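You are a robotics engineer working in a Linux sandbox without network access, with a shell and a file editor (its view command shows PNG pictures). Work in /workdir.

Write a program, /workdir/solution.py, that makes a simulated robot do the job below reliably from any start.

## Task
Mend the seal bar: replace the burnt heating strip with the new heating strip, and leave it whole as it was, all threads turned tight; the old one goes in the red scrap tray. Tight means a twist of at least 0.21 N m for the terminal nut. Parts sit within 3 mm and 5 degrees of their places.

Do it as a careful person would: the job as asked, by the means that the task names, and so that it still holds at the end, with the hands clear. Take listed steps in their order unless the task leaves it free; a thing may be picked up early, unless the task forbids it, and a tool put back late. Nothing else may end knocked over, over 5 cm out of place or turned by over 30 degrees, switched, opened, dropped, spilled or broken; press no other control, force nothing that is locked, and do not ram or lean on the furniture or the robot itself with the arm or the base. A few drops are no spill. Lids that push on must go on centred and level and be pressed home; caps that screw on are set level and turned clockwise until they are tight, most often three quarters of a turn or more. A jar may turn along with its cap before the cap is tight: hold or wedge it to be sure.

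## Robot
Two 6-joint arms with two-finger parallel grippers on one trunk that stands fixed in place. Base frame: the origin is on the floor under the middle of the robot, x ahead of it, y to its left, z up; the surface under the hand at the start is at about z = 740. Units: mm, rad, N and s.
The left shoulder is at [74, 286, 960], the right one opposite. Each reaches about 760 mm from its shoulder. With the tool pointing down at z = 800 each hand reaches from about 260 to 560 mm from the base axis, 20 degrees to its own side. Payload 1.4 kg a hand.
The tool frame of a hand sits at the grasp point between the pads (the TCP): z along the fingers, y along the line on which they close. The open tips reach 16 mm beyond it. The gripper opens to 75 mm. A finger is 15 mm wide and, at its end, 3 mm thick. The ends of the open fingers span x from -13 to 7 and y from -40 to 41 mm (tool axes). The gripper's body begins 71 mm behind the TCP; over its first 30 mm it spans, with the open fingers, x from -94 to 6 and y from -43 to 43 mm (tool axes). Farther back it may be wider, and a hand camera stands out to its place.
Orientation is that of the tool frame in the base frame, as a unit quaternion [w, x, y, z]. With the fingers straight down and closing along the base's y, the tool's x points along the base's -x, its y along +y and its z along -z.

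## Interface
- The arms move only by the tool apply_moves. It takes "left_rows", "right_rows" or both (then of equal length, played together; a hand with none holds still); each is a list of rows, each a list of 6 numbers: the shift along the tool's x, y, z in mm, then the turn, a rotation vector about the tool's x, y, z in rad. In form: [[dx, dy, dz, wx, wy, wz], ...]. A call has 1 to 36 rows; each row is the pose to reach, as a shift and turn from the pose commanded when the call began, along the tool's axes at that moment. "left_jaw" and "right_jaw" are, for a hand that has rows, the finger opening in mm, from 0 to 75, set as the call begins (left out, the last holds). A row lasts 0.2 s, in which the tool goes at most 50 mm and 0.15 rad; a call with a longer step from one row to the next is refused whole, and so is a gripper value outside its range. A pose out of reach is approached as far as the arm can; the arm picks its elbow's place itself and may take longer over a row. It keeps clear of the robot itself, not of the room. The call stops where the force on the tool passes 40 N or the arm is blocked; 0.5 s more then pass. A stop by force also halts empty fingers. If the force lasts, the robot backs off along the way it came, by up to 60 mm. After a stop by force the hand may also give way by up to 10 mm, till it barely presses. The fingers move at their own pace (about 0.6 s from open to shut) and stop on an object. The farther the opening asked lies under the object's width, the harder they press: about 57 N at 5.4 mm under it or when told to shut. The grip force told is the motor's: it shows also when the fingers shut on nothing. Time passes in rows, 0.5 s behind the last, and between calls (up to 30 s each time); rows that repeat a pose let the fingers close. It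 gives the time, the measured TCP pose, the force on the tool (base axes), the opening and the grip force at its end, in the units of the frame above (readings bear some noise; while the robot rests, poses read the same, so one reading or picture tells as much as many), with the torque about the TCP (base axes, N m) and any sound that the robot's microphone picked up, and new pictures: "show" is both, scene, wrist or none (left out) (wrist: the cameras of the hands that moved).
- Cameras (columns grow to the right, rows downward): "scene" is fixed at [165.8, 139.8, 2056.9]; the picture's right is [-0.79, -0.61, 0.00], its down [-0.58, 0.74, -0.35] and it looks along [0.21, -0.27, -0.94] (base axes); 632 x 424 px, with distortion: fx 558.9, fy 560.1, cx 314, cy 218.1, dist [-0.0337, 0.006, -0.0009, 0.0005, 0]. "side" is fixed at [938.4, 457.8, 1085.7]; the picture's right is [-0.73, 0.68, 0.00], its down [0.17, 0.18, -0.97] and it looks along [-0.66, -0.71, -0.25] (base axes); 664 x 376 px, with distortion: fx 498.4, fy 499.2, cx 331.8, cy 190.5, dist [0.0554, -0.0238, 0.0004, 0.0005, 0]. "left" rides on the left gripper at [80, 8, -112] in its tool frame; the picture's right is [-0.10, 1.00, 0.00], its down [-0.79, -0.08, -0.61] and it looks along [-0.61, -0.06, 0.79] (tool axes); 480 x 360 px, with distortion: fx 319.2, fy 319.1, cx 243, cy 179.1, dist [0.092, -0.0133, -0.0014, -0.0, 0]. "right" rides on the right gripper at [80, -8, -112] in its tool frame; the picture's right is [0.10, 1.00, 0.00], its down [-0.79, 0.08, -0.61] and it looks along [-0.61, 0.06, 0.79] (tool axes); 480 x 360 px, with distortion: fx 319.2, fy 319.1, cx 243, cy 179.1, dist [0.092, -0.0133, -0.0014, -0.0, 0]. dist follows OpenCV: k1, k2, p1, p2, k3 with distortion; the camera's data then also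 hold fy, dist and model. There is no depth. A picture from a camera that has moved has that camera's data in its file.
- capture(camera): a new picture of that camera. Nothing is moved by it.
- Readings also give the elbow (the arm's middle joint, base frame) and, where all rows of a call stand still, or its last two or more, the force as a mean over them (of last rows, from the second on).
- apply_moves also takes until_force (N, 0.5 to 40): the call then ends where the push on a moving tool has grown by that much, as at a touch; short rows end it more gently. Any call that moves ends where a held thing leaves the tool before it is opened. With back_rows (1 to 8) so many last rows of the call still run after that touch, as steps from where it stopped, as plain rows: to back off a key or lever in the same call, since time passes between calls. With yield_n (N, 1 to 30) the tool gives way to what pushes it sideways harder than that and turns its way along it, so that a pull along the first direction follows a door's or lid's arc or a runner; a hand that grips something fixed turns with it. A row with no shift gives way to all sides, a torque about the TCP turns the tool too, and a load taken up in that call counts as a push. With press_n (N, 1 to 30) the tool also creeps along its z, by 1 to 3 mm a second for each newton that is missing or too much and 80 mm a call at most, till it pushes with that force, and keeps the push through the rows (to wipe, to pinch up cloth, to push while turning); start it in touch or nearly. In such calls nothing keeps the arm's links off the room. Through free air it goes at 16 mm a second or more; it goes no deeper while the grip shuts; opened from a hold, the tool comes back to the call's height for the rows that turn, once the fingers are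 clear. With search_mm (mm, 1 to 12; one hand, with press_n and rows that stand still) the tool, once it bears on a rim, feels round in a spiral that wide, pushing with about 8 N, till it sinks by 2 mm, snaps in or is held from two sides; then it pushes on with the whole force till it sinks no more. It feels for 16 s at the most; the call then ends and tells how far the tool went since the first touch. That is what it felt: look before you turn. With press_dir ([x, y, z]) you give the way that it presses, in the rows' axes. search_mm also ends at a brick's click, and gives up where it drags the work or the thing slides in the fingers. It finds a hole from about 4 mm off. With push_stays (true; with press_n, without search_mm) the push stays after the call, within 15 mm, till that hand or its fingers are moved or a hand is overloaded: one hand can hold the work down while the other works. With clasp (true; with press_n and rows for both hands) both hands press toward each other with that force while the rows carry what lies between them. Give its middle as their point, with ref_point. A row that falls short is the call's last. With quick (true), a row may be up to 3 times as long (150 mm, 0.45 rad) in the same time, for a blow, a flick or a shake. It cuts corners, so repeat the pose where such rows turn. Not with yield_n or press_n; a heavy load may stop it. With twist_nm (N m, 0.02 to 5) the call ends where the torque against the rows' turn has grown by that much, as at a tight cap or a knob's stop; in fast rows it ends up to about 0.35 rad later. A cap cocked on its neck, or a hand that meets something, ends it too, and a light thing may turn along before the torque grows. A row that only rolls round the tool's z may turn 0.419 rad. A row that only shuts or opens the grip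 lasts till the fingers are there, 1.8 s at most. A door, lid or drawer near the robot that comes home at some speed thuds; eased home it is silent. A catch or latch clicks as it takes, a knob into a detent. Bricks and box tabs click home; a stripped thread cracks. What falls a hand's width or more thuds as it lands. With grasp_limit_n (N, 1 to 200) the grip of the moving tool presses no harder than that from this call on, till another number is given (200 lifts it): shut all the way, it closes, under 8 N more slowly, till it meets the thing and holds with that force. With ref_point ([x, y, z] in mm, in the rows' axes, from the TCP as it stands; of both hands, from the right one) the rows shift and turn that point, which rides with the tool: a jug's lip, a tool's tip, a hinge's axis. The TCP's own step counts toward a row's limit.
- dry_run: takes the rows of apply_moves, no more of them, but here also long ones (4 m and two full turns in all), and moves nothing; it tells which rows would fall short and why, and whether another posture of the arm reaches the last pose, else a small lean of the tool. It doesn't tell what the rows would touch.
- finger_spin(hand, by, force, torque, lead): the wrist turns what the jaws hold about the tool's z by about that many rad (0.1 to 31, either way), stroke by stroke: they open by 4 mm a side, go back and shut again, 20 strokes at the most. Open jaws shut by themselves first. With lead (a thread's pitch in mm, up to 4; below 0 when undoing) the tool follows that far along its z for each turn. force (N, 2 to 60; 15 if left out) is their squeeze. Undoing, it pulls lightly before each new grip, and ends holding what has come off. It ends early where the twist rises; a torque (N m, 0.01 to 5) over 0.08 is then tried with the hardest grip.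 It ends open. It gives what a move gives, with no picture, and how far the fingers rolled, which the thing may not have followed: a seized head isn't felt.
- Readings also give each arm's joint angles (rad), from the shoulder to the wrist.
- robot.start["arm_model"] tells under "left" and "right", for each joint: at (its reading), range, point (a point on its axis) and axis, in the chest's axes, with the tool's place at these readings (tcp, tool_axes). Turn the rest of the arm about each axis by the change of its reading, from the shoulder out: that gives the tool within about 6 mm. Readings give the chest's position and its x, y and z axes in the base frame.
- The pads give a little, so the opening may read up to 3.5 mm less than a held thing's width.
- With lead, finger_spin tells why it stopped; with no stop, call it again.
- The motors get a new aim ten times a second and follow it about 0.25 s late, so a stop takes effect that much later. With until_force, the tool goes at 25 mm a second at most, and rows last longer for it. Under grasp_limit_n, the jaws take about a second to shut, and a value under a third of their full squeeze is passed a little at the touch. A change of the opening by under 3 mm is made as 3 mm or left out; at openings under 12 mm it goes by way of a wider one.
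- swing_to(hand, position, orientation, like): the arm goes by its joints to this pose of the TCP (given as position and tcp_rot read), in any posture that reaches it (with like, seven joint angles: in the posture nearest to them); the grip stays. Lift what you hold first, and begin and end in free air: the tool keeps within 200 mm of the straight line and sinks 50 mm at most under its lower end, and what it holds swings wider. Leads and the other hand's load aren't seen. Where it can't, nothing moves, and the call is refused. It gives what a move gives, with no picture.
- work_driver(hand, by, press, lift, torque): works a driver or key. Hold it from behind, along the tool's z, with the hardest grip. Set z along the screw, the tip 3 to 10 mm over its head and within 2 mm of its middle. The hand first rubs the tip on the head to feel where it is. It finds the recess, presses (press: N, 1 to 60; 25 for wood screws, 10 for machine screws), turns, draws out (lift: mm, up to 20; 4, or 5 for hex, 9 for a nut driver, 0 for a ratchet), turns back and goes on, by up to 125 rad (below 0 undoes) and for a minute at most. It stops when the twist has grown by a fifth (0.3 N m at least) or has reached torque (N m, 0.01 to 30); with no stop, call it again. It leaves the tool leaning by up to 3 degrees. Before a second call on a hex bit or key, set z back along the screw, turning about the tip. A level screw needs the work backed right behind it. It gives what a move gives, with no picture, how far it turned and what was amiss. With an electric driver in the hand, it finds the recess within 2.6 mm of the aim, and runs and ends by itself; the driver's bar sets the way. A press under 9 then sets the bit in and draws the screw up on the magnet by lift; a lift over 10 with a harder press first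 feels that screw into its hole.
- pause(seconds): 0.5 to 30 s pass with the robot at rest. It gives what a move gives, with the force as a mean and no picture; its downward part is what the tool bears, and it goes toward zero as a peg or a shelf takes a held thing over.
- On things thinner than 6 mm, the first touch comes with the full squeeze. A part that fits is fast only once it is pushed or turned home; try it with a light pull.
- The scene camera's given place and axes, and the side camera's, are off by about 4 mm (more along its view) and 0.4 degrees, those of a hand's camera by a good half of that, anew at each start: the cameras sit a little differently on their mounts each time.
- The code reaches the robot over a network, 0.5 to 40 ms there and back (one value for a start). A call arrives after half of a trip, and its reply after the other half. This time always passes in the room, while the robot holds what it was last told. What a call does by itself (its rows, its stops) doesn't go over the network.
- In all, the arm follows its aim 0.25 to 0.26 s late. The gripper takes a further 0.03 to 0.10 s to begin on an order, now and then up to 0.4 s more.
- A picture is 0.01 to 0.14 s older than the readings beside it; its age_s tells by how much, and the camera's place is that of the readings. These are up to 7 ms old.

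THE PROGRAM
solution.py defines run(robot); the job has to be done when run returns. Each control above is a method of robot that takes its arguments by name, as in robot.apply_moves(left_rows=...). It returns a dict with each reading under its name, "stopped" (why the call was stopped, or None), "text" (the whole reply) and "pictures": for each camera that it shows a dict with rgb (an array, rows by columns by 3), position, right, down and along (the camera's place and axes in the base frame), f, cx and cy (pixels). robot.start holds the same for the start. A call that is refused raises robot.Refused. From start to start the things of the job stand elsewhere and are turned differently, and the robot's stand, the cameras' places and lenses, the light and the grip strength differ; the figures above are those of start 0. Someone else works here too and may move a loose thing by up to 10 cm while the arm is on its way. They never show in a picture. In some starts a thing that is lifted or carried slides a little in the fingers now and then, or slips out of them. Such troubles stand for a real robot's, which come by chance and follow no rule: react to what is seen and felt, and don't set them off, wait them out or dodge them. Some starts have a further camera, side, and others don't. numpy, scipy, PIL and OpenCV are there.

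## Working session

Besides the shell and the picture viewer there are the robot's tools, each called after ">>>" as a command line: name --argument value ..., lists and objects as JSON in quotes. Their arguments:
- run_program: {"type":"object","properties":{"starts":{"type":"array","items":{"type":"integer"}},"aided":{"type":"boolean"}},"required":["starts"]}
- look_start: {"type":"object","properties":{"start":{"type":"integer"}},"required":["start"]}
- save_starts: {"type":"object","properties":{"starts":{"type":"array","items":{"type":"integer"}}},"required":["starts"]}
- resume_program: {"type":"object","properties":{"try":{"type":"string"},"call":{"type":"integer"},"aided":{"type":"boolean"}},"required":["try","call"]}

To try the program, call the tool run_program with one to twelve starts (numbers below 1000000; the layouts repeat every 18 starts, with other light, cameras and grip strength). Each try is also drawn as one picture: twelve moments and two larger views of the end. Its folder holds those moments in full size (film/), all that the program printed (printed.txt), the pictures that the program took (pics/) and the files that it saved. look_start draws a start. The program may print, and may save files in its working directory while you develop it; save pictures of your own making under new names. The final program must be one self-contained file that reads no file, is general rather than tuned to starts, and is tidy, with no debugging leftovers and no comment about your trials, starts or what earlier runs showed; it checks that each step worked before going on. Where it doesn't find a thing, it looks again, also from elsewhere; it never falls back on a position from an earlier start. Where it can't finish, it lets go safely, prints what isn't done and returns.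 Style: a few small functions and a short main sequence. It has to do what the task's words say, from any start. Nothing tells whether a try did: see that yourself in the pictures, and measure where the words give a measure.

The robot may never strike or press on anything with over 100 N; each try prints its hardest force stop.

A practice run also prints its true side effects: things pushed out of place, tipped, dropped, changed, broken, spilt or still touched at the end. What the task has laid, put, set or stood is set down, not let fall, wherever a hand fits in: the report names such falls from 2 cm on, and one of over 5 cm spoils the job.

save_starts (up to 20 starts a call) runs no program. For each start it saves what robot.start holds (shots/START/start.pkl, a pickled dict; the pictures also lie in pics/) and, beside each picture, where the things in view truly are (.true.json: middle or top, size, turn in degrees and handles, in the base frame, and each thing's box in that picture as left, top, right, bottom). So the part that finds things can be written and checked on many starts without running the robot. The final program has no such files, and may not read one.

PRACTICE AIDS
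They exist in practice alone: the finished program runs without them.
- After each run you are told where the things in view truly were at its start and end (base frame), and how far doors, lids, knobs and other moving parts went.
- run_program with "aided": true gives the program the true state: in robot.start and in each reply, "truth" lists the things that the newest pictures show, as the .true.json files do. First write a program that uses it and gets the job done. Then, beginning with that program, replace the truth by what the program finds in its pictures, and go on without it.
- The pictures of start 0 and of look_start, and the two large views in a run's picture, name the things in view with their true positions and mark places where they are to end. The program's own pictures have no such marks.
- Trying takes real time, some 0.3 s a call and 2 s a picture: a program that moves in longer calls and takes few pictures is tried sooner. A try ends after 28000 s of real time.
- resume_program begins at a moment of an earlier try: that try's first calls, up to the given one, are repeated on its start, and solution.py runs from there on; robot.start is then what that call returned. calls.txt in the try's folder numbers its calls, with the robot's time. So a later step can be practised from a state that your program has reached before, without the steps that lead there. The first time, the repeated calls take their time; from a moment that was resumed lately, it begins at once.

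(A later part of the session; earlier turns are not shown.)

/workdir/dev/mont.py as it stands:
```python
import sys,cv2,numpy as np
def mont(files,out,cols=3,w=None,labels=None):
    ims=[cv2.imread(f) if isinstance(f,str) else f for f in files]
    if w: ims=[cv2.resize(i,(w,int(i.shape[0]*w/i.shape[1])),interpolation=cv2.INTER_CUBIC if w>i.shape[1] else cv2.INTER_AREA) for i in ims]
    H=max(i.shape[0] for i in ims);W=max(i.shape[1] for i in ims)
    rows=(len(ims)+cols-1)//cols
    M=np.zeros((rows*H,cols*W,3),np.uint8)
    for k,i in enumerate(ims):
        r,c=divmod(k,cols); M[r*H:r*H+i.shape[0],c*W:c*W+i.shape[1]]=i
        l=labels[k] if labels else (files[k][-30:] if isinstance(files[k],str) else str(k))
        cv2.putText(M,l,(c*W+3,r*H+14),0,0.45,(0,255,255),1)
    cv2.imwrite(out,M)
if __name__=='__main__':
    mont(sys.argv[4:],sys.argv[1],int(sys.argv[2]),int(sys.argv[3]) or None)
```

View /workdir/view/a.png

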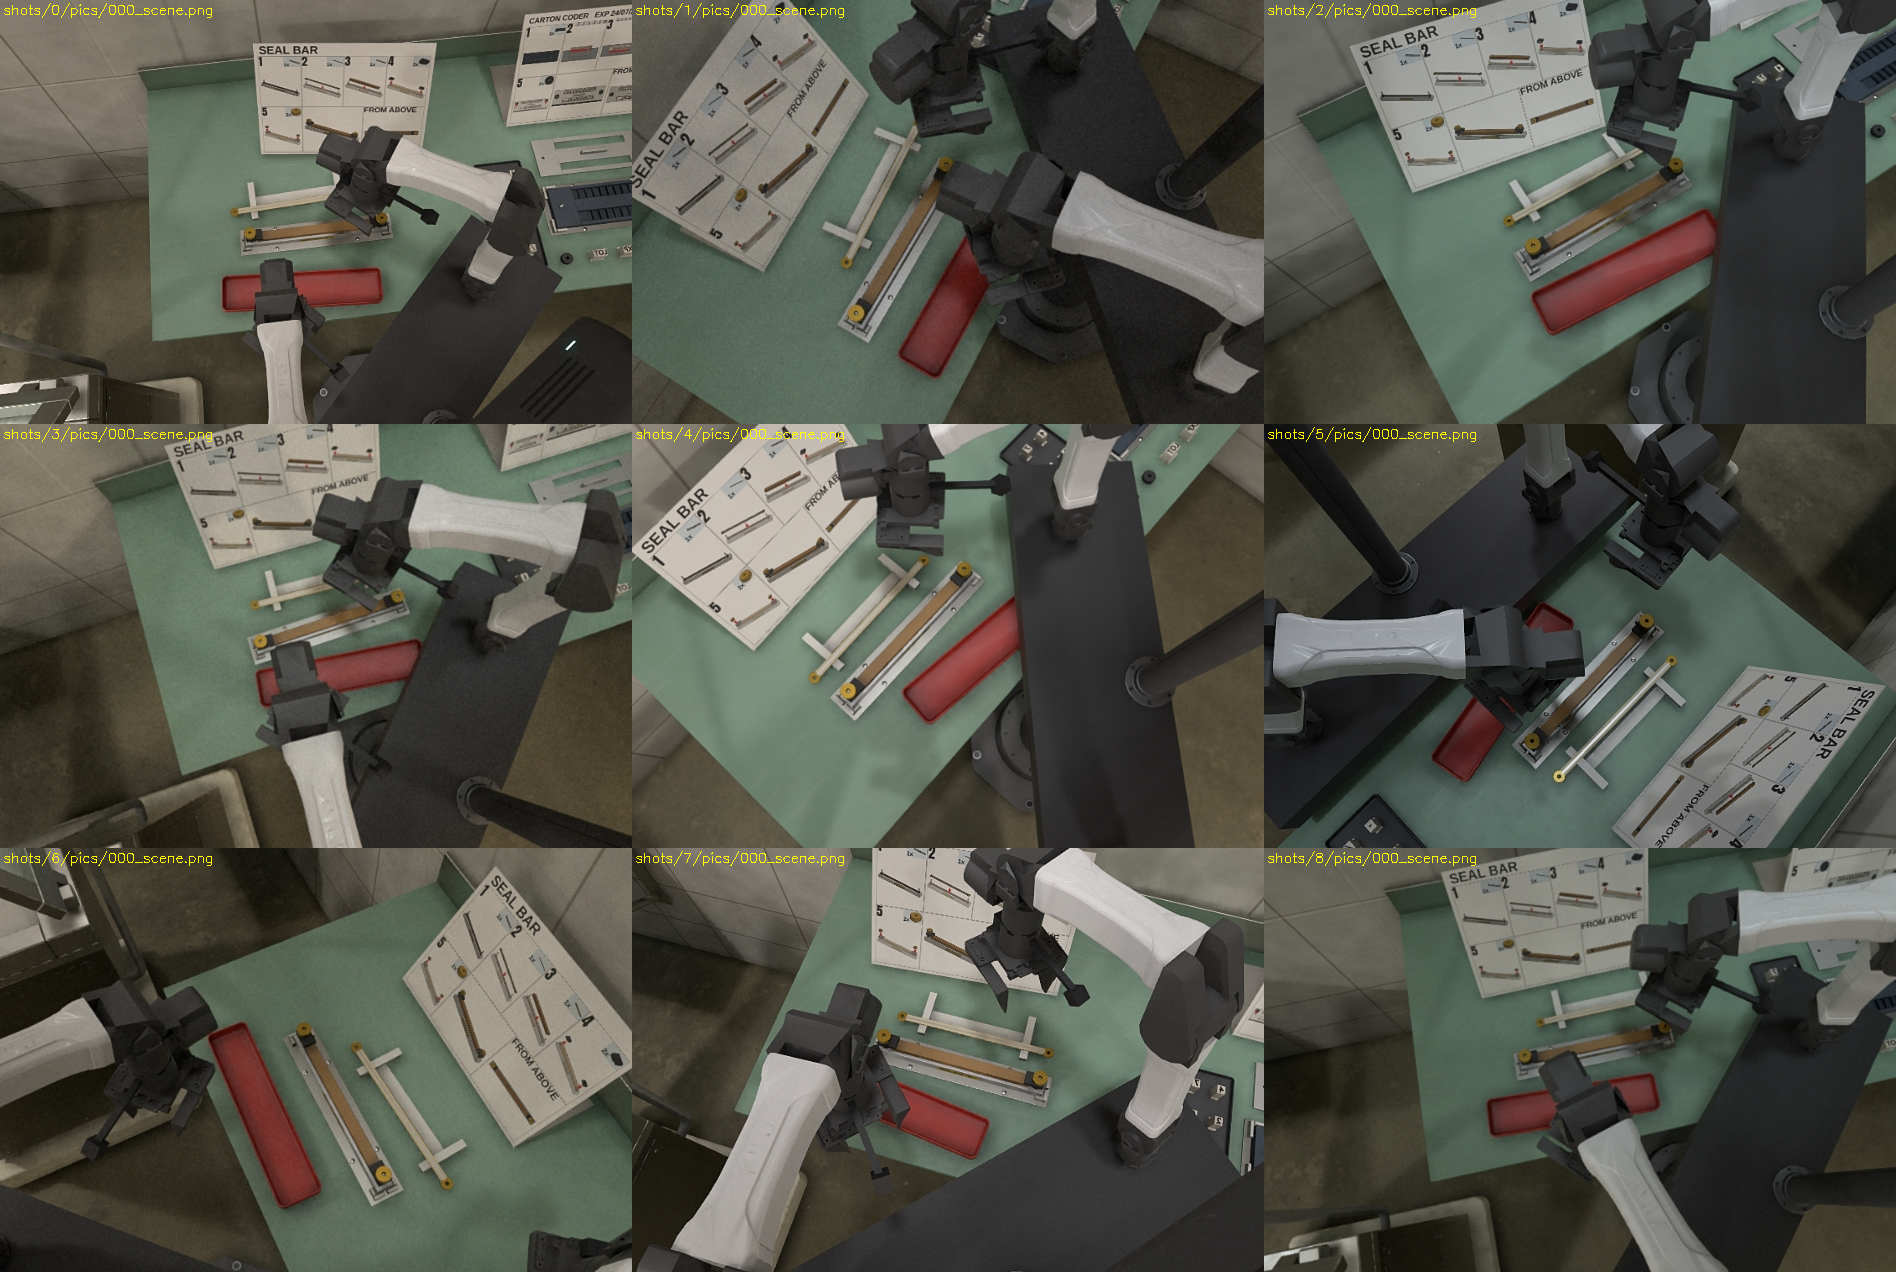

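View /workdir/view/b.png

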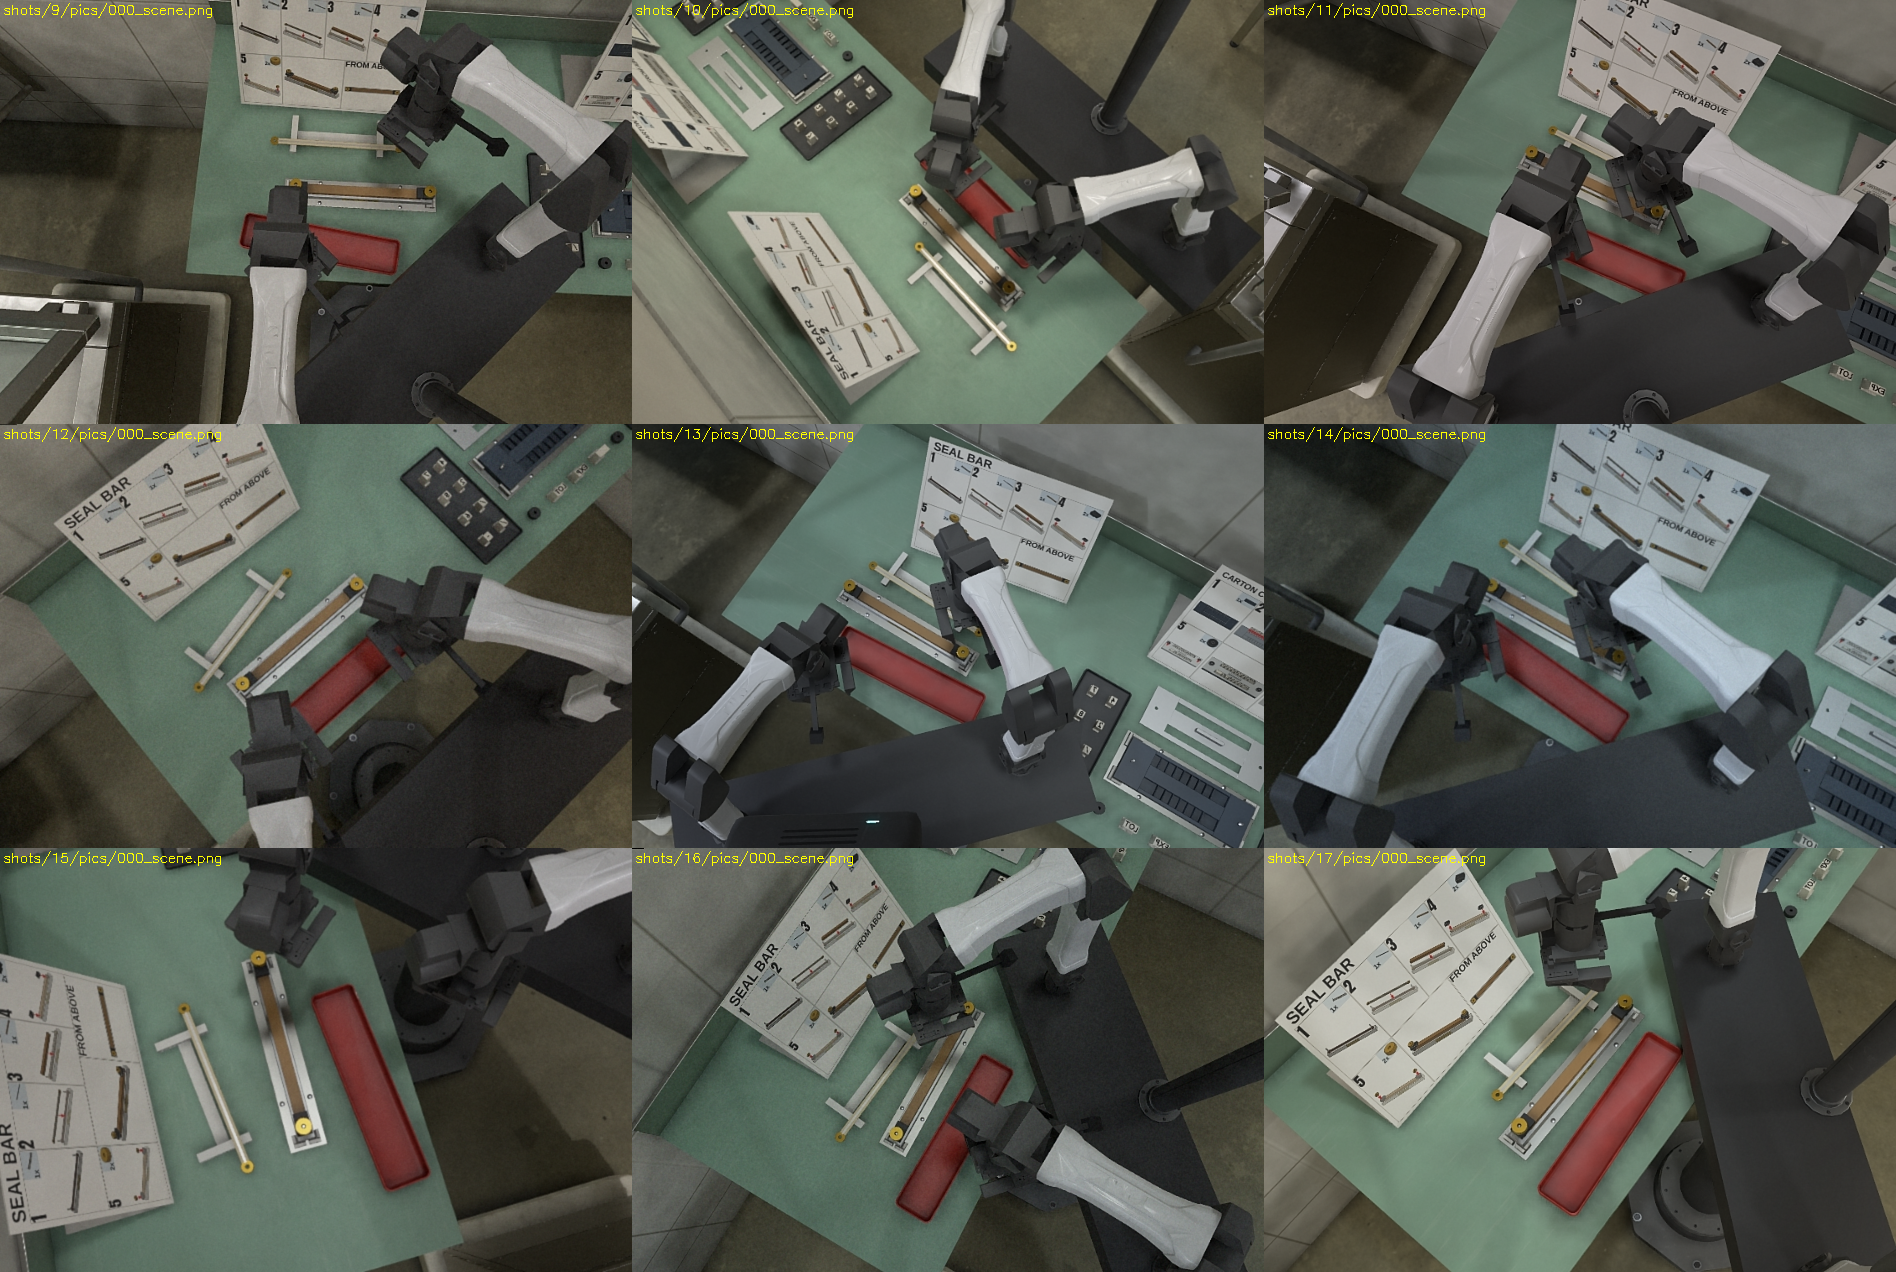

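```bash
cd /workdir; python3 dev/mont.py view/a.png 4 480 shots/{0,1,2,3,4,5,6,7}/pics/000_right.png shots/{0,1,3,5,7,10,12,15}/pics/000_left.png; python3 dev/mont.py view/b.png 3 664 shots/{0,1,2,5,6,10,12,15,17}/pics/000_side.png
```

```text
(no output)
```

View /workdir/view/a.png

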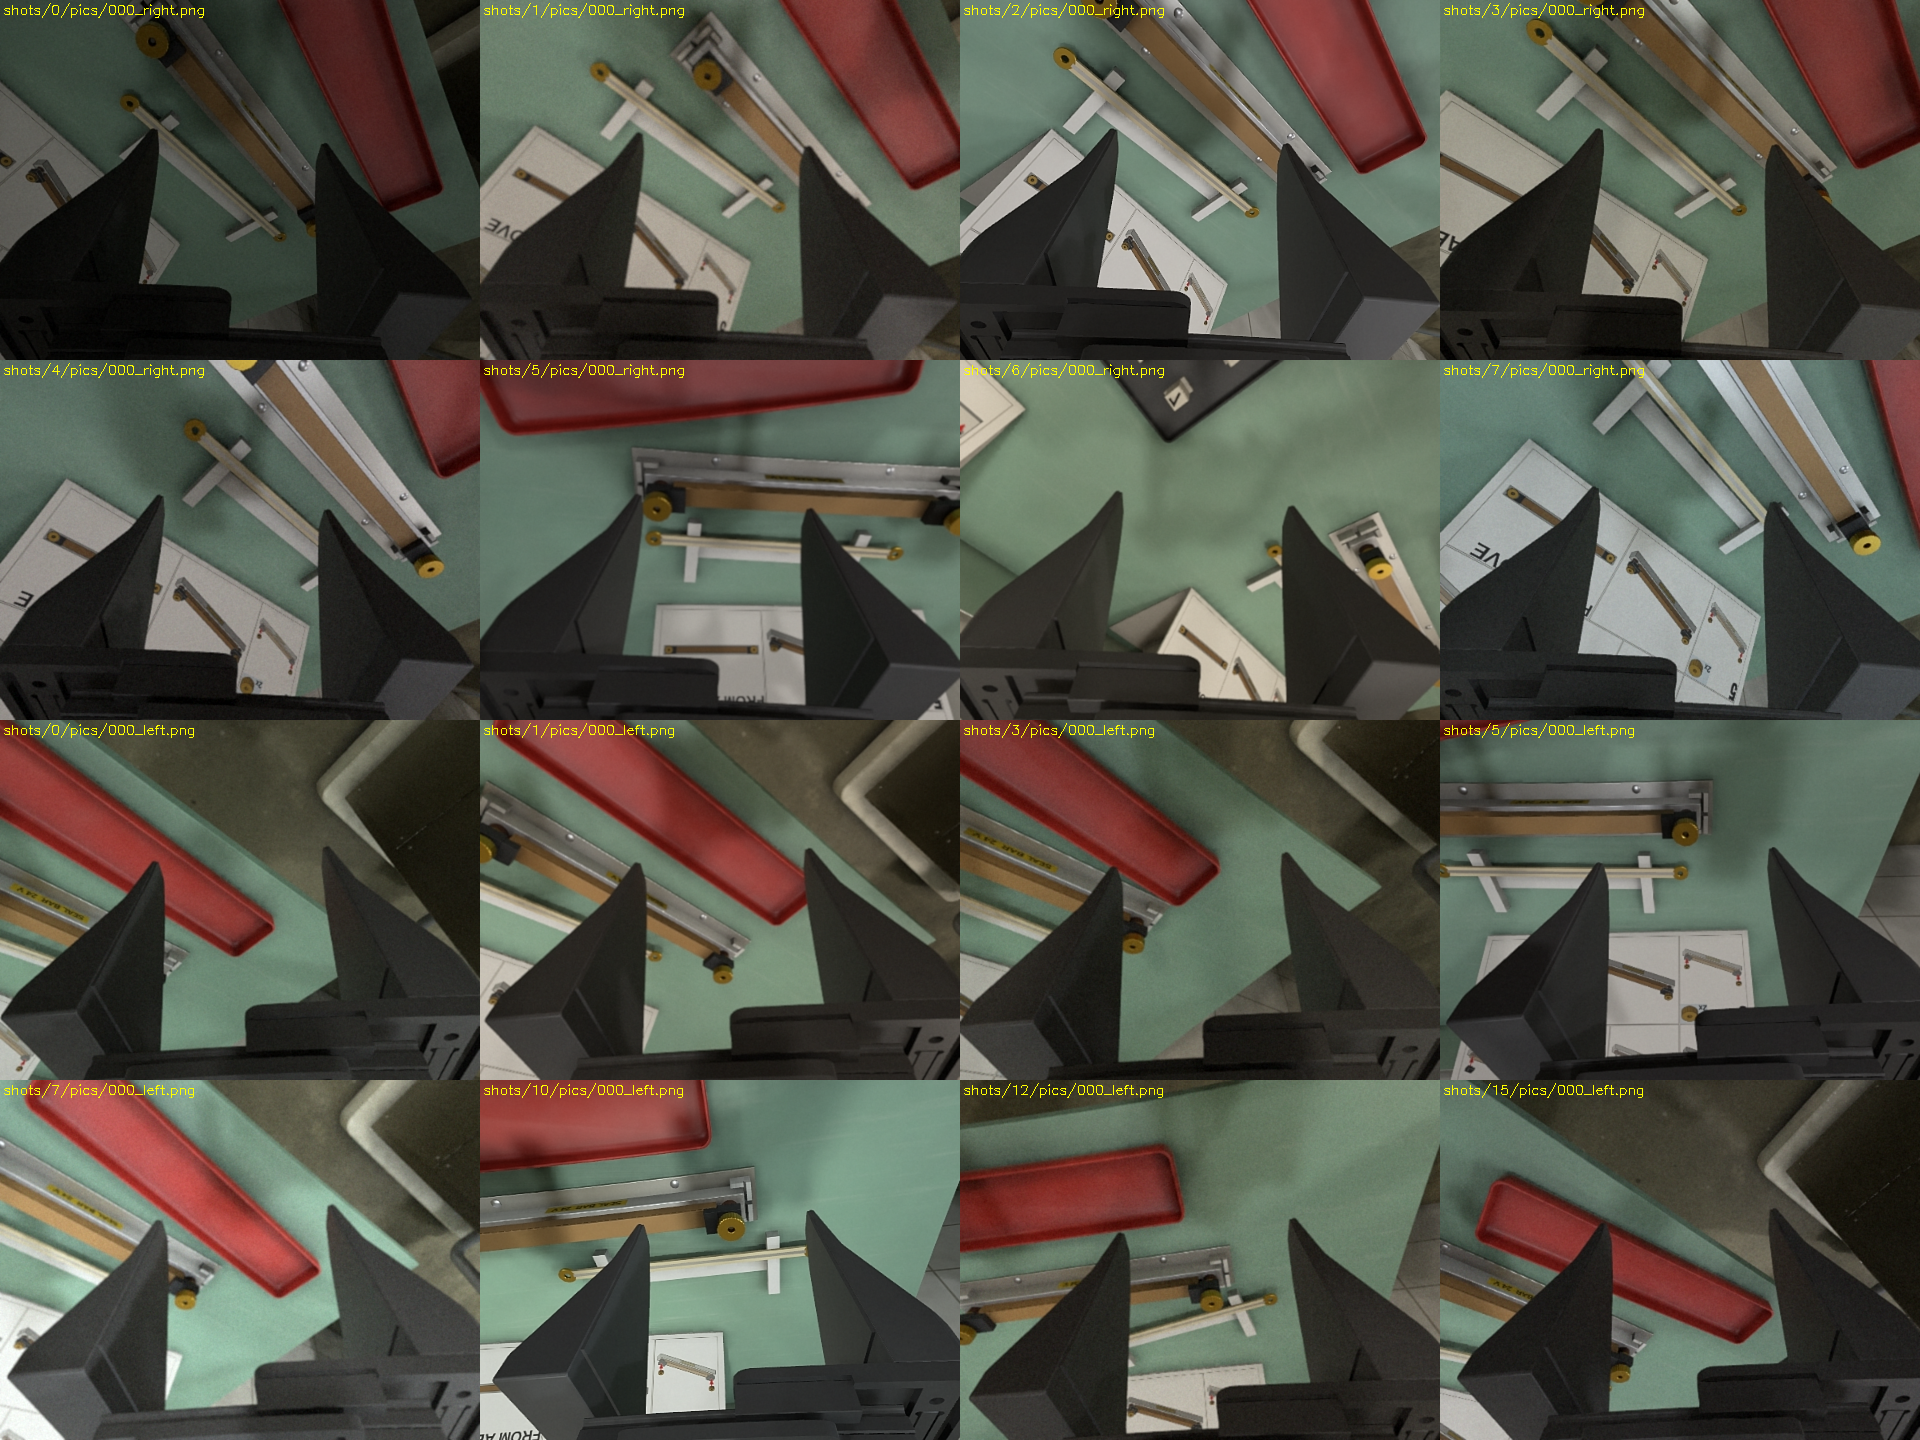

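View /workdir/view/b.png

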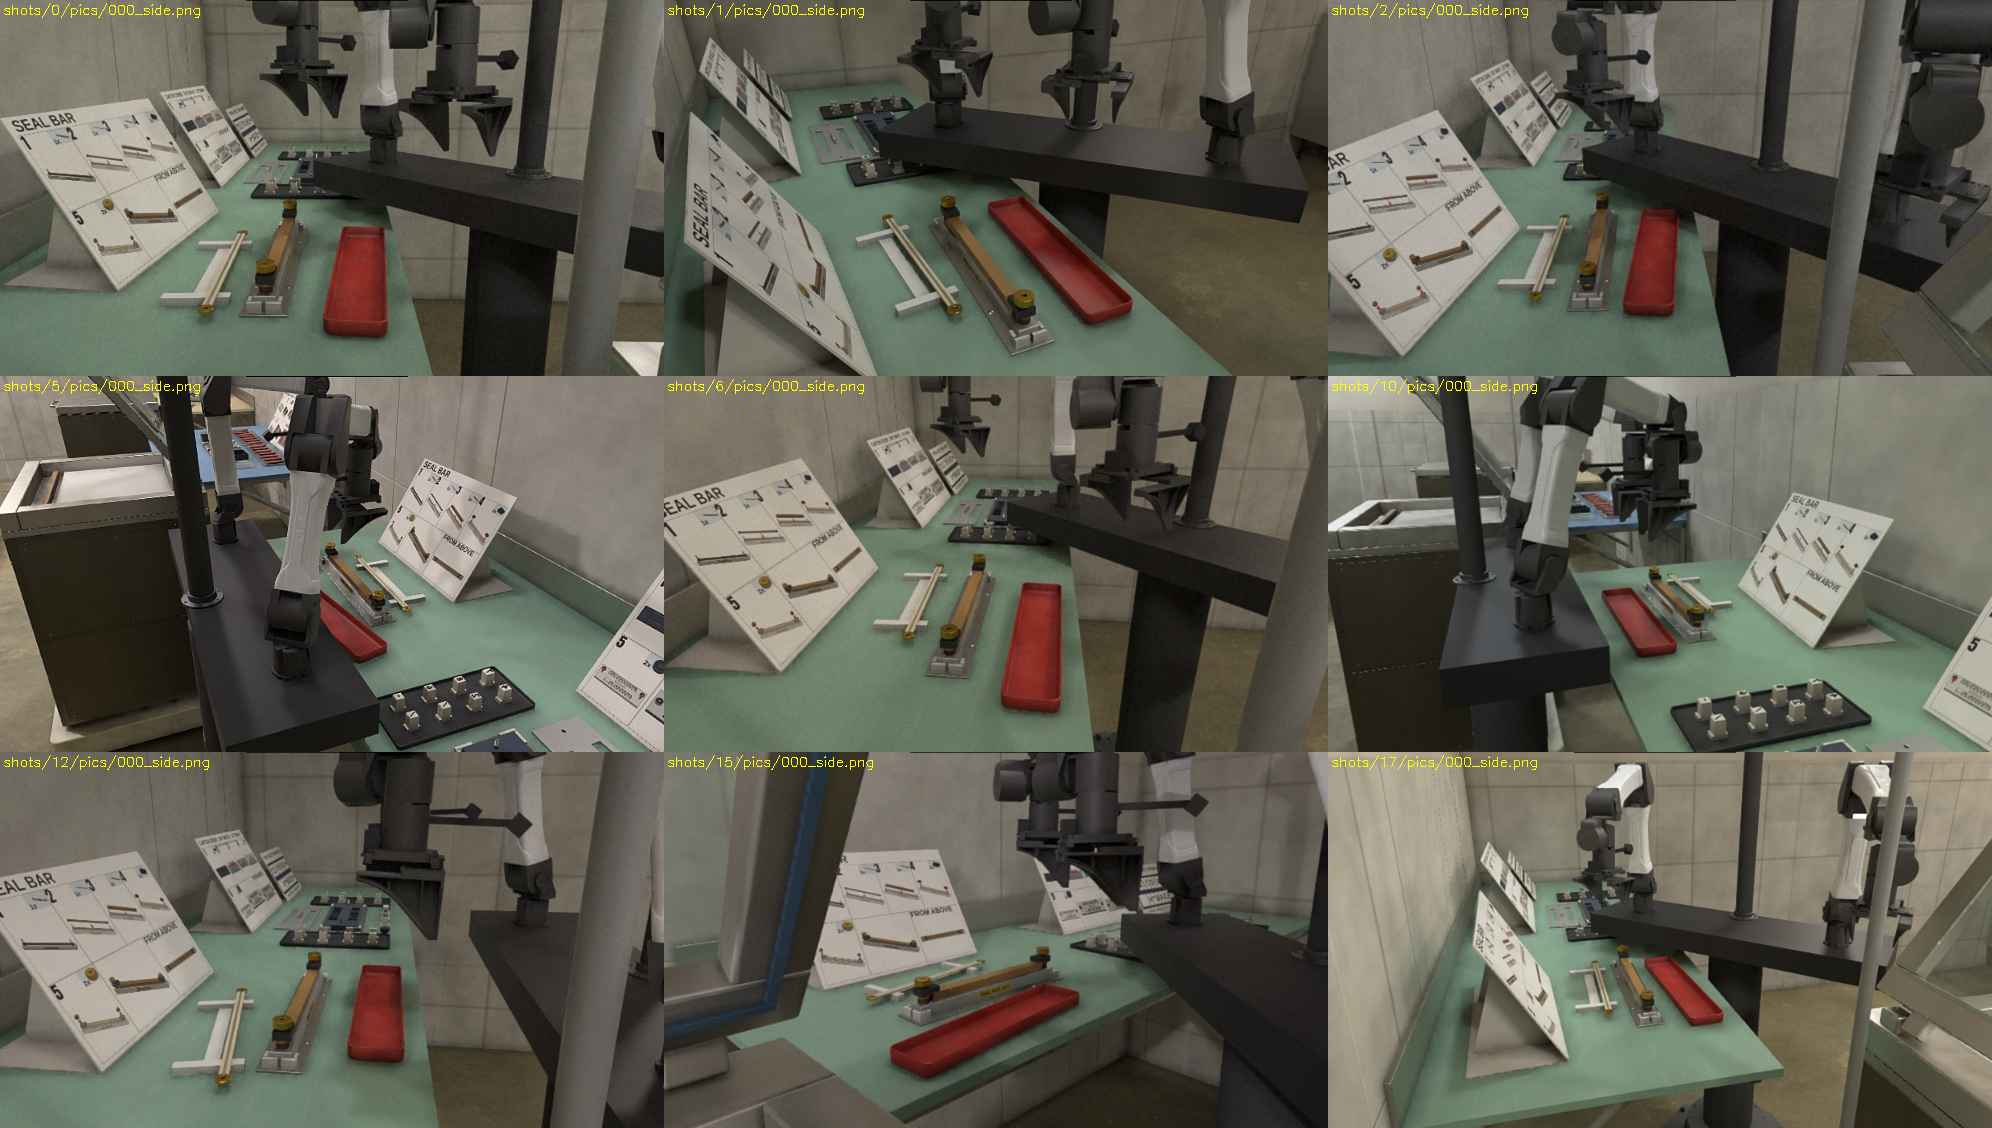

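```bash
cd /workdir; cat > dev/kin.py <<'E'
import numpy as np
from scipy.spatial.transform import Rotation as Rot
def rv(v): return Rot.from_rotvec(v).as_matrix()
def logR(R): return Rot.from_matrix(R).as_rotvec()
def q2R(q): return Rot.from_quat([q[1],q[2],q[3],q[0]]).as_matrix()
def R2q(R):
    x,y,z,w=Rot.from_matrix(R).as_quat(); return [w,x,y,z]
def Rz(a): return rv([0,0,a])
def Ry(a): return rv([0,a,0])
def Rx(a): return rv([a,0,0])
DOWN=np.diag([-1.,1,-1])
def tool(az,tilt,side=0):
    "fingers lean forward by tilt toward azimuth az"
    return Rz(az)@Ry(-tilt)@Rx(side)@DOWN
J=[0,1,3,4,5,6]
def rod(a,t):
    K=np.array([[0,-a[2],a[1]],[a[2],0,-a[0]],[-a[1],a[0],0]])
    return np.eye(3)+np.sin(t)*K+(1-np.cos(t))*K@K
class Kin:
    def __init__(s,start,hand):
        m=start['arm_model'][hand]
        c=np.array(start['chest position']);A=np.array(start['chest axes']).T
        s.at=np.array(m['at'])[J];s.ax=(A@np.array(m['axis'])[J].T).T;s.ax/=np.linalg.norm(s.ax,axis=1)[:,None]
        s.pt=(A@np.array(m['point'])[J].T).T+c
        s.rng=np.array(m['range'])[J];s.tcp=A@np.array(m['tcp'])+c
        s.R0=Rot.from_matrix(A@np.array(m['tool_axes']).T).as_matrix()
    def fk(s,q,full=False):
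        R=np.eye(3);t=np.zeros(3);axs=[];pts=[]
        for i in range(6):
            axs.append(R@s.ax[i]);pts.append(R@s.pt[i]+t)
            Ri=rod(s.ax[i],q[i]-s.at[i])
            t=t+R@(s.pt[i]-Ri@s.pt[i]);R=R@Ri
        p=R@s.tcp+t;Rt=R@s.R0
        if not full: return p,Rt
        axs=np.array(axs);pts=np.array(pts)
        return p,Rt,np.vstack([np.cross(axs,p-pts).T,axs.T]),axs,pts
    def ik(s,p,R,q0=None,it=60):
        q=np.array(s.at if q0 is None else q0,float)
        W=np.array([1,1,1,200,200,200.])
        for k in range(it):
            pp,RR,Jm,_,_=s.fk(q,True)
            e=np.r_[p-pp,logR(R@RR.T)]*W
            if np.linalg.norm(e)<0.02: break
            Jw=Jm*W[:,None]
            dq=np.linalg.solve(Jw.T@Jw+25*np.eye(6),Jw.T@e)
            dq*=min(1,0.4/np.abs(dq).max())
            q=np.clip(q+dq,s.rng[:,0],s.rng[:,1])
        return q,np.linalg.norm(e)
E
cat > dev/t1.py <<'E'
import sys;sys.path.insert(0,'dev')
from kin import *
import pickle
d=pickle.load(open('shots/0/start.pkl','rb'))
K={h:Kin(d,h) for h in('left','right')}
for h in K:
    print(K[h].fk(K[h].at), d[h+'_position'])
for nut in [(551,-94),(327,-318),(551,47),(327,-176),(480,-23),(257,-247),(480,-94),(257,-318),(356,273),(356,-43),(622,-23),(398,-247),(406,123),(406,-193),(506,123),(506,-193),(551,-23),(586,-59)]:
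  for h in K:
    b=np.array([60,300 if h=='left' else -300]);v=np.array(nut)-b;az=np.arctan2(v[1],v[0])
    out=[]
    for tilt in (0,15,30,45,60):
        ok=[]
        q0,e=K[h].ik(np.r_[nut,808],tool(az,np.radians(tilt)))
        for da in range(-120,121,10):
            q,e=K[h].ik(np.r_[nut,808],tool(az+np.radians(da),np.radians(tilt)),q0)
            ok.append('#' if e<0.5 else '.')
        out.append(''.join(ok))
    print(nut,h[0],int(np.linalg.norm(v)),int(np.degrees(az)),' '.join(out))
E
python3 dev/t1.py
```

```text
(array([269.80946,  47.24604, 967.6    ]), array([[-0.99995882,  0.00290677,  0.00859716],
       [ 0.002893  ,  0.99999451, -0.00161326],
       [-0.0086018 , -0.00158832, -0.99996174]])) [269.7, 47.4, 967.8]
(array([ 309.05114, -244.36182, 1001.3    ]), array([[-0.99999868,  0.00120295, -0.0010962 ],
       [ 0.00119701,  0.9999847 ,  0.00540068],
       [ 0.00110268,  0.00539937, -0.99998482]])) [309.2, -244.2, 1001.4]
(551, -94) l 629 -38 ......................... ......................... ......................... ........#########........ .......###########.......
(551, -94) r 532 22 ##.....................## .....###############..... ....#################.... ....#################.... ....#################....
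(327, -318) l 673 -66 ......................... ......................... ......................... ............#............ ........#########........
(327, -318) r 267 -3 ######################### .#######################. ..#####################.. ...###################... .....#####.....#####.....
(551, 47) l 552 -27 ......................... ......................... .....###############..... .....###############..... .....###############.....
(551, 47) r 601 35 ......................... ......................... .........#######......... .......###########....... ......#############......
(327, -176) l 545 -60 #.......................# .........#######......... .....###############..... .....###############..... .....###############.....
(327, -176) r 294 24 ######################### .#######################. ..#####################.. ...###################... ....#################....
(480, -23) l 529 -37 ..#...................#.. ....#################.... ....#################.... ....#################.... ....#################....
(480, -23) r 503 33 ####.##...........#..#### .#######################. ..#####################.. ...###################... ....#################....
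(257, -247) l 581 -70 ......................... ......................... .......###########....... ......#############...... .....###############.....
(257, -247) r 204 15 ######################### .#######################. ..#####################.. ....######.....######.... ......###.......###......
(480, -94) l 575 -43 ......................... ......................... .......###########....... ......#############...... .....###############.....
(480, -94) r 467 26 ######################### .#######################. ..#####################.. ..#####################.. ...###################...
(257, -318) l 648 -72 ......................... ......................... ......................... .........#######......... .......###########.......
(257, -318) r 197 -5 ######################### .#######################. ..#####################.. ....######.....######.... ......###.......###......
(356, 273) l 297 -5 ######################### .#######################. ..#####################.. ...###################... ....#################....
(356, 273) r 644 62 ......................... ......................... ......................... .........#######......... .......###########.......
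(356, -43) l 453 -49 ######################### .#######################. ..#####################.. ..#####################.. ....#################....
(356, -43) r 392 40 ######################### .#######################. ..#####################.. ...###################... ....#################....
(622, -23) l 648 -29 ......................... ......................... ......................... .........#######......... .......###########.......
(622, -23) r 626 26 ......................... ......................... ......................... ........#########........ .......###########.......
(398, -247) l 643 -58 ......................... ......................... ......................... .........#######......... .......###########.......
(398, -247) r 342 8 ######################### .#######################. ..#####################.. ...###################... ....#################....
(406, 123) l 388 -27 ######################### .#######################. ..#####################.. ...###################... ....#################....
(406, 123) r 546 50 ......................... ..........#####.......... .....###############..... .....###############..... .....###############.....
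(406, -193) l 602 -54 ......................... ......................... ..........#####.......... .......###########....... ......#############......
(406, -193) r 362 17 ######################### .#######################. ..#####################.. ...###################... ....#################....
(506, 123) l 479 -21 ######################### .#######################. ..#####################.. ...###################... ....#################....
(506, 123) r 614 43 ......................... ......................... ......................... .......###########....... ......#############......
(506, -193) l 664 -47 ......................... ......................... ......................... ..........#####.......... ........#########........
(506, -193) r 458 13 ######################### .#######################. ..#####################.. ..#####################.. ...###################...
(551, -23) l 587 -33 ......................... ......................... ........#########........ ......#############...... ......#############......
(551, -23) r 563 29 ......................... ......................... ......#############...... .....###############..... .....###############.....
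(586, -59) l 636 -34 ......................... ......................... ......................... ........#########........ .......###########.......
(586, -59) r 578 24 ......................... ......................... .......###########....... ......#############...... .....###############.....
```

```bash
cd /workdir; cat > dev/lib.py <<'E'
import sys,pickle,numpy as np
sys.path.insert(0,'/workdir/dev')
from kin import *
LOG=[]
def save(name='log.pkl'):
    pickle.dump(LOG,open(name,'wb'))
class Arm:
    def __init__(s,robot,hand,start=None):
        s.robot,s.h=robot,hand
        s.kin=Kin(start or robot.start,hand); s.take(robot.start); s.cp,s.cR=s.p.copy(),s.R.copy()
    def take(s,r):
        h=s.h; s.r=r
        s.p=np.array(r[h+'_position']);s.R=q2R(r[h+'_tcp_rot']);s.q=np.array(r[h+'_joint angles'])[J]
        s.F=np.array(r[h+'_ft_force']);s.M=np.array(r[h+'_moment']);s.open=r[h+'_opening'];s.grip=r[h+'_grasp_force']
    def rows(s,poses,step=30,astep=0.1,hold=0):
        rows=[];p0,R0=s.cp,s.cR;full=[]
        for p,R in poses:
            w=logR(R@R0.T);n=max(1,int(np.ceil(max(np.linalg.norm(p-p0)/step,np.linalg.norm(w)/astep))))
            for k in range(1,n+1): full.append((p0+(p-p0)*k/n,rv(w*k/n)@R0))
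            p0,R0=p,R
        return full+[full[-1]]*hold
    def play(s,full,jaw=None,tag='',**kw):
        while full:
            part,full=full[:36],full[36:]
            rows=[[float(x) for x in np.r_[s.cR.T@(p-s.cp),logR(s.cR.T@R)]] for p,R in part]
            a={s.h+'_rows':rows}
            if jaw is not None:a[s.h+'_jaw']=float(jaw)
            k=dict(kw)
            if full: k.pop('show',None)
            r=s.robot.apply_moves(**a,**k);s.take(r);s.cp,s.cR=part[-1]
            LOG.append(dict(hand=s.h,tag=tag,r=r,cp=s.cp,cR=s.cR))
            if r['stopped']:
                print('STOP',tag,r['text']);s.cp,s.cR=s.p.copy(),s.R.copy();break
        return r
    def go(s,p,R,jaw=None,tag='',step=30,astep=0.1,hold=0,**kw):
        r=s.play(s.rows([(np.array(p,float),R)],step,astep,hold),jaw,tag,**kw)
        print(f'{tag:10s} t={r["t"]:.1f} err',np.round(s.p-s.cp,1),np.round(np.degrees(logR(s.R@s.cR.T)),1),'F',s.F,'M',s.M,'open',s.open,s.grip)
        return r
    def snap(s,tag='',cam=None):
        r=s.robot.capture(camera=cam or s.h);LOG.append(dict(hand=s.h,tag=tag,r=r,cp=s.cp,cR=s.cR));return r
E
cat > solution.py <<'E'
import sys,os
sys.path.insert(0,'/workdir/dev')
from lib import *
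def run(robot):
    print(os.getcwd(),[a for a in dir(robot) if not a.startswith('_')])
    LOG.append(dict(tag='start',r=robot.start))
    try:
        A=Arm(robot,'right')
        n1=np.array([257,-247,810.]);n2=np.array([480,-23,810.]);c=(n1+n2)/2
        D=np.radians
        r=A.go(c+[0,0,150],tool(D(0),0),tag='mid',show='both');print(r['text'])
        r=A.snap();print(r.keys(),r.get('text'))
        A.go(c+[0,0,150],tool(D(-45),0),tag='mid45',show='wrist')
        A.go(c+[60,-60,120],tool(D(-45),D(10)),tag='leaf',show='wrist')
        A.go(c+[120,-120,200],tool(D(-45),D(10)),tag='leaf2',show='wrist')
        A.go(c+[0,0,80],tool(D(-45),0),tag='mid45',show='wrist')
        A.go(c+[0,0,80],tool(D(45),0),tag='mid45',show='wrist')
        A.go(n2+[-40,-40,60],tool(D(45),D(0)),tag='n2',show='wrist')
        A.go(n2+[0,0,40],tool(D(45),D(15)),tag='n2',show='wrist')
        A.go(n2+[0,0,25],tool(D(45),D(30)),tag='n2',show='both')
        A.go(n2+[0,0,25],tool(D(0),D(30)),tag='n2',show='wrist')
        A.go(n2+[0,0,25],tool(D(-30),D(30)),tag='n2',show='wrist')
        A.go(n2+[0,0,25],tool(D(-30),D(45)),tag='n2',show='both')
        A.snap(cam='side')
        A.go(n2+[0,0,80],tool(D(0),D(20)),tag='n2')
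        A.go(n1+[0,0,80],tool(D(45),D(0)),tag='n1',show='wrist')
        A.go(n1+[0,0,30],tool(D(45),D(0)),tag='n1',show='wrist')
        A.go(n1+[0,0,30],tool(D(-45),D(0)),tag='n1',show='wrist')
        A.go(n1+[20,-20,30],tool(D(-45),D(25)),tag='n1',show='wrist')
        A.go(n1+[20,-20,130],tool(D(0),D(0)),tag='n1',show='wrist')
    finally:
        save()
E
```

```text
(no output)
```

>>> run_program --starts '[4]' --aided true

```text
start 4: the program ran to its end; ended at 34 s after 20 calls; force stops 0; side effects: none; picture: runs/002_start4/film.png
truly, at the start (base frame, mm): new heating strip middle [443.0, -176.0, 756.0], turned -134.0 degrees; non-stick cover middle [368.0, -135.0, 775.0], turned -135.0 degrees; end clamp middle [475.0, -29.0, 787.0], turned -135.0 degrees; end clamp middle [262.0, -242.0, 787.0], turned 45.0 degrees; terminal nut middle [480.0, -23.0, 802.0], turned -135.0 degrees; terminal nut middle [257.0, -247.0, 802.0], turned -135.0 degrees; scrap top [215.0, -108.0, 744.0], turned -142.0 degrees; seal bar middle [368.0, -135.0, 775.0], turned -135.0 degrees; red scrap tray middle [215.0, -108.0, 752.0], turned -142.0 degrees; strip rest middle [461.0, -194.0, 747.0], turned -134.0 degrees; leaflet middle [606.0, -345.0, 873.0], turned -132.0 degrees; figure seven type block middle [104.0, -525.0, 761.0], turned -135.0 degrees; type tray middle [16.0, -473.0, 746.0], turned -135.0 degrees; figure two type block middle [22.0, -514.0, 761.0], turned -135.0 degrees; figure four type block middle [68.0, -561.0, 761.0], turned -135.0 degrees
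truly, at the end (base frame, mm): new heating strip middle [443.0, -176.0, 756.0], turned -134.0 degrees; non-stick cover middle [368.0, -135.0, 775.0], turned -135.0 degrees; end clamp middle [475.0, -29.0, 787.0], turned -135.0 degrees; end clamp middle [262.0, -242.0, 787.0], turned 45.0 degrees; terminal nut middle [480.0, -23.0, 802.0], turned -135.0 degrees; terminal nut middle [257.0, -247.0, 802.0], turned -135.0 degrees; scrap top [215.0, -108.0, 744.0], turned -142.0 degrees; seal bar middle [368.0, -135.0, 775.0], turned -135.0 degrees; red scrap tray middle [215.0, -108.0, 752.0], turned -142.0 degrees; strip rest middle [461.0, -194.0, 747.0], turned -134.0 degrees; figure seven type block middle [104.0, -525.0, 761.0], turned -135.0 degrees; leaflet middle [606.0, -345.0, 873.0], turned -132.0 degrees; type tray middle [16.0, -473.0, 746.0], turned -135.0 degrees; figure two type block middle [22.0, -514.0, 761.0], turned -135.0 degrees; figure four type block middle [68.0, -561.0, 761.0], turned -135.0 degrees
-0.358, 0.106, 0.0, 1.778, 1.264, 1.585, -0.36]
left_elbow: [105.0, 316.8, 1222.9]
right_position: [367.6, -134.5, 961.2]
right_tcp_rot: [0.002, -0.003, 1.0, 0.006]
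right_ft_force: [-4.9, -3.0, -2.3]
right_moment: [0.02, -0.02, 0.01]
right_opening: 75.0
right_grasp_force: 0.0
right_joint angles: [0.436, 0.449, 0.0, 1.347, 1.337, 1.562, 0.431]
right_elbow: [181.8, -242.9, 1197.8]
right joints allow a turn about the tool's z of: [1.571, -2.618]
chest position: [-0.0, -0.0, 959.9]
chest axes: [[1.0, 0.0, 0.0], [0.0, 1.0, 0.0], [0.0, 0.0, 1.0]]
dict_keys(['stopped', 'text', 'taken', 'truth', 'pictures']) taken
mid45      t=3.8 err [-0.4  1.4 -2.5] [-0.1  0.7  0.6] F [2.  0.8 0.3] M [-0.01  0.03  0.03] open 75.0 0.0
leaf       t=4.9 err [-2.7  1.   1.4] [ 0.3  0.3 -0.2] F [ 0.2 -0.1  1.4] M [ 0.    0.08 -0.05] open 75.0 0.0
leaf2      t=6.5 err [-7.9  6.3 -7. ] [-0.4 -0.5 -0.2] F [-7.7  0.4 -2.2] M [ 0.01 -0.07 -0.01] open 75.0 0.1
mid45      t=8.4 err [ -5.9   5.2 -13.5] [-0.7  0.2  0.2] F [ 4.3  1.5 -0.8] M [-0.09  0.02  0.02] open 75.0 0.0
mid45      t=12.1 err [-5.8  6.2 -9.4] [ 0.1 -0.5 -0.5] F [0.  0.1 0.8] M [-0.01  0.02 -0.04] open 75.0 0.0
n2         t=13.4 err [-6.7  5.1 -6.7] [ 0.3 -0.7  0.2] F [-5.8 -5.6  0.4] M [ 0.05 -0.01  0.07] open 75.0 0.2
n2         t=14.6 err [ -6.3   4.6 -13.2] [-0.4 -0.1  0. ] F [0.8 0.3 0.3] M [-0.07 -0.02  0.03] open 75.0 0.0
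n2         t=15.7 err [ -7.3   7.4 -14.8] [-0.7 -0.   0.2] F [ 3.5  3.  -0.3] M [-0.07  0.03  0.  ] open 75.0 0.0
n2         t=17.8 err [-6.6  6.5 -7.3] [ 0.3 -0.3  0.3] F [1.4 0.5 0.4] M [-0.02  0.05  0.07] open 75.0 0.0
n2         t=19.6 err [-6.7  6.8 -7.2] [ 0.4 -0.3  0.4] F [-3.7 -4.3 -0.5] M [0.05 0.   0.03] open 75.0 0.1
n2         t=20.7 err [ -8.    5.9 -17.1] [-0.2  0.8  0.4] F [ 4.1  3.6 -0.9] M [-0.02  0.08 -0.01] open 75.0 0.0
n2         t=22.6 err [-7.5  7.8 -5.7] [ 0.2 -1.2 -0.1] F [-6.  -5.6 -1.4] M [-0.01 -0.07 -0.08] open 75.0 0.1
n1         t=25.3 err [ -4.1   7.6 -11.6] [-0.2 -0.6  0.2] F [ 1.   0.8 -0.1] M [ 0.01 -0.03 -0.01] open 75.0 0.2
n1         t=26.3 err [-4.8  7.7 -9.3] [-0.2 -0.6  0.2] F [-0.8  0.   0.3] M [-0.02  0.06 -0.05] open 75.0 0.1
n1         t=30.0 err [ -6.6   7.7 -11.5] [-0.2 -0.2  0.7] F [ 1.4  0.4 -0.8] M [0.02 0.03 0.03] open 75.0 0.1
n1         t=31.5 err [ -6.2   7.7 -11.4] [0.2 0.2 0.2] F [ 2.2 -1.2 -1.4] M [ 0.04 -0.01  0.05] open 75.0 0.1
n1         t=33.8 err [ -8.4   6.8 -11.9] [-0.1 -0.5  0.1] F [-2.8 -0.2 -1.9] M [ 0.02 -0.04 -0.06] open 75.0 0.1
```

```bash
cd /workdir; ls runs/002_start4 runs/002_start4/*/; head -30 runs/002_start4/printed.txt; cat runs/002_start4/calls.txt | cut -c1-200 | head; python3 dev/mont.py view/a.png 4 480 runs/002_start4/pics/*right.png
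```

```text
runs/002_start4:
calls.txt
film
film.png
log.pkl
pics
printed.txt
solution.py

runs/002_start4/film/:
00_0s.png
01_2s.png
02_2s.png
03_8s.png
04_13s.png
05_16s.png
06_16s.png
07_21s.png
08_26s.png
09_32s.png
10_32s.png
11_34s.png

runs/002_start4/pics/:
000_left.json
000_left.png
000_right.json
000_right.png
000_scene.json
000_scene.png
000_side.json
000_side.png
001_right.json
001_right.png
001_scene.json
001_scene.png
002_right.json
002_right.png
003_right.json
003_right.png
004_right.json
004_right.png
005_right.json
005_right.png
006_right.json
006_right.png
008_right.json
008_right.png
009_right.json
009_right.png
011_right.json
011_right.png
012_right.json
012_right.png
012_scene.json
012_scene.png
013_right.json
013_right.png
014_right.json
014_right.png
015_right.json
015_right.png
015_scene.json
015_scene.png
016_side.json
016_side.png
018_right.json
018_right.png
019_right.json
019_right.png
021_right.json
021_right.png
022_right.json
022_right.png
024_right.json
024_right.png
/workdir/runs/002_start4 ['Refused', 'start']
mid        t=1.6 err [-0.9  0.5  1.2] [ 0.7 -0.2  0.3] F [-4.9 -3.  -2.3] M [ 0.02 -0.02  0.01] open 75.0 0.0
t: 1.6
left_position: [293.8, 406.6, 964.1]
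left_tcp_rot: [-0.006, 0.0, 1.0, 0.005]
left_ft_force: [0.1, -0.7, 0.6]
left_moment: [-0.01, 0.0, 0.02]
left_opening: 75.0
left_grasp_force: 0.0
left_joint angles: [-0.358, 0.106, 0.0, 1.778, 1.264, 1.585, -0.36]
left_elbow: [105.0, 316.8, 1222.9]
right_position: [367.6, -134.5, 961.2]
right_tcp_rot: [0.002, -0.003, 1.0, 0.006]
right_ft_force: [-4.9, -3.0, -2.3]
right_moment: [0.02, -0.02, 0.01]
right_opening: 75.0
right_grasp_force: 0.0
right_joint angles: [0.436, 0.449, 0.0, 1.347, 1.337, 1.562, 0.431]
right_elbow: [181.8, -242.9, 1197.8]
right joints allow a turn about the tool's z of: [1.571, -2.618]
chest position: [-0.0, -0.0, 959.9]
chest axes: [[1.0, 0.0, 0.0], [0.0, 1.0, 0.0], [0.0, 0.0, 1.0]]
dict_keys(['stopped', 'text', 'taken', 'truth', 'pictures']) taken
mid45      t=3.8 err [-0.4  1.4 -2.5] [-0.1  0.7  0.6] F [2.  0.8 0.3] M [-0.01  0.03  0.03] open 75.0 0.0
leaf       t=4.9 err [-2.7  1.   1.4] [ 0.3  0.3 -0.2] F [ 0.2 -0.1  1.4] M [ 0.    0.08 -0.05] open 75.0 0.0
leaf2      t=6.5 err [-7.9  6.3 -7. ] [-0.4 -0.5 -0.2] F [-7.7  0.4 -2.2] M [ 0.01 -0.07 -0.01] open 75.0 0.1
mid45      t=8.4 err [ -5.9   5.2 -13.5] [-0.7  0.2  0.2] F [ 4.3  1.5 -0.8] M [-0.09  0.02  0.02] open 75.0 0.0
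mid45      t=12.1 err [-5.8  6.2 -9.4] [ 0.1 -0.5 -0.5] F [0.  0.1 0.8] M [-0.01  0.02 -0.04] open 75.0 0.0
n2         t=13.4 err [-6.7  5.1 -6.7] [ 0.3 -0.7  0.2] F [-5.8 -5.6  0.4] M [ 0.05 -0.01  0.07] open 75.0 0.2
n2         t=14.6 err [ -6.3   4.6 -13.2] [-0.4 -0.1  0. ] F [0.8 0.3 0.3] M [-0.07 -0.02  0.03] open 75.0 0.0
1 1.6 s apply_moves
2 1.7 s capture
3 3.8 s apply_moves
4 4.9 s apply_moves
5 6.5 s apply_moves
6 8.4 s apply_moves
7 12.1 s apply_moves
8 13.4 s apply_moves
9 14.6 s apply_moves
10 15.7 s apply_moves
```

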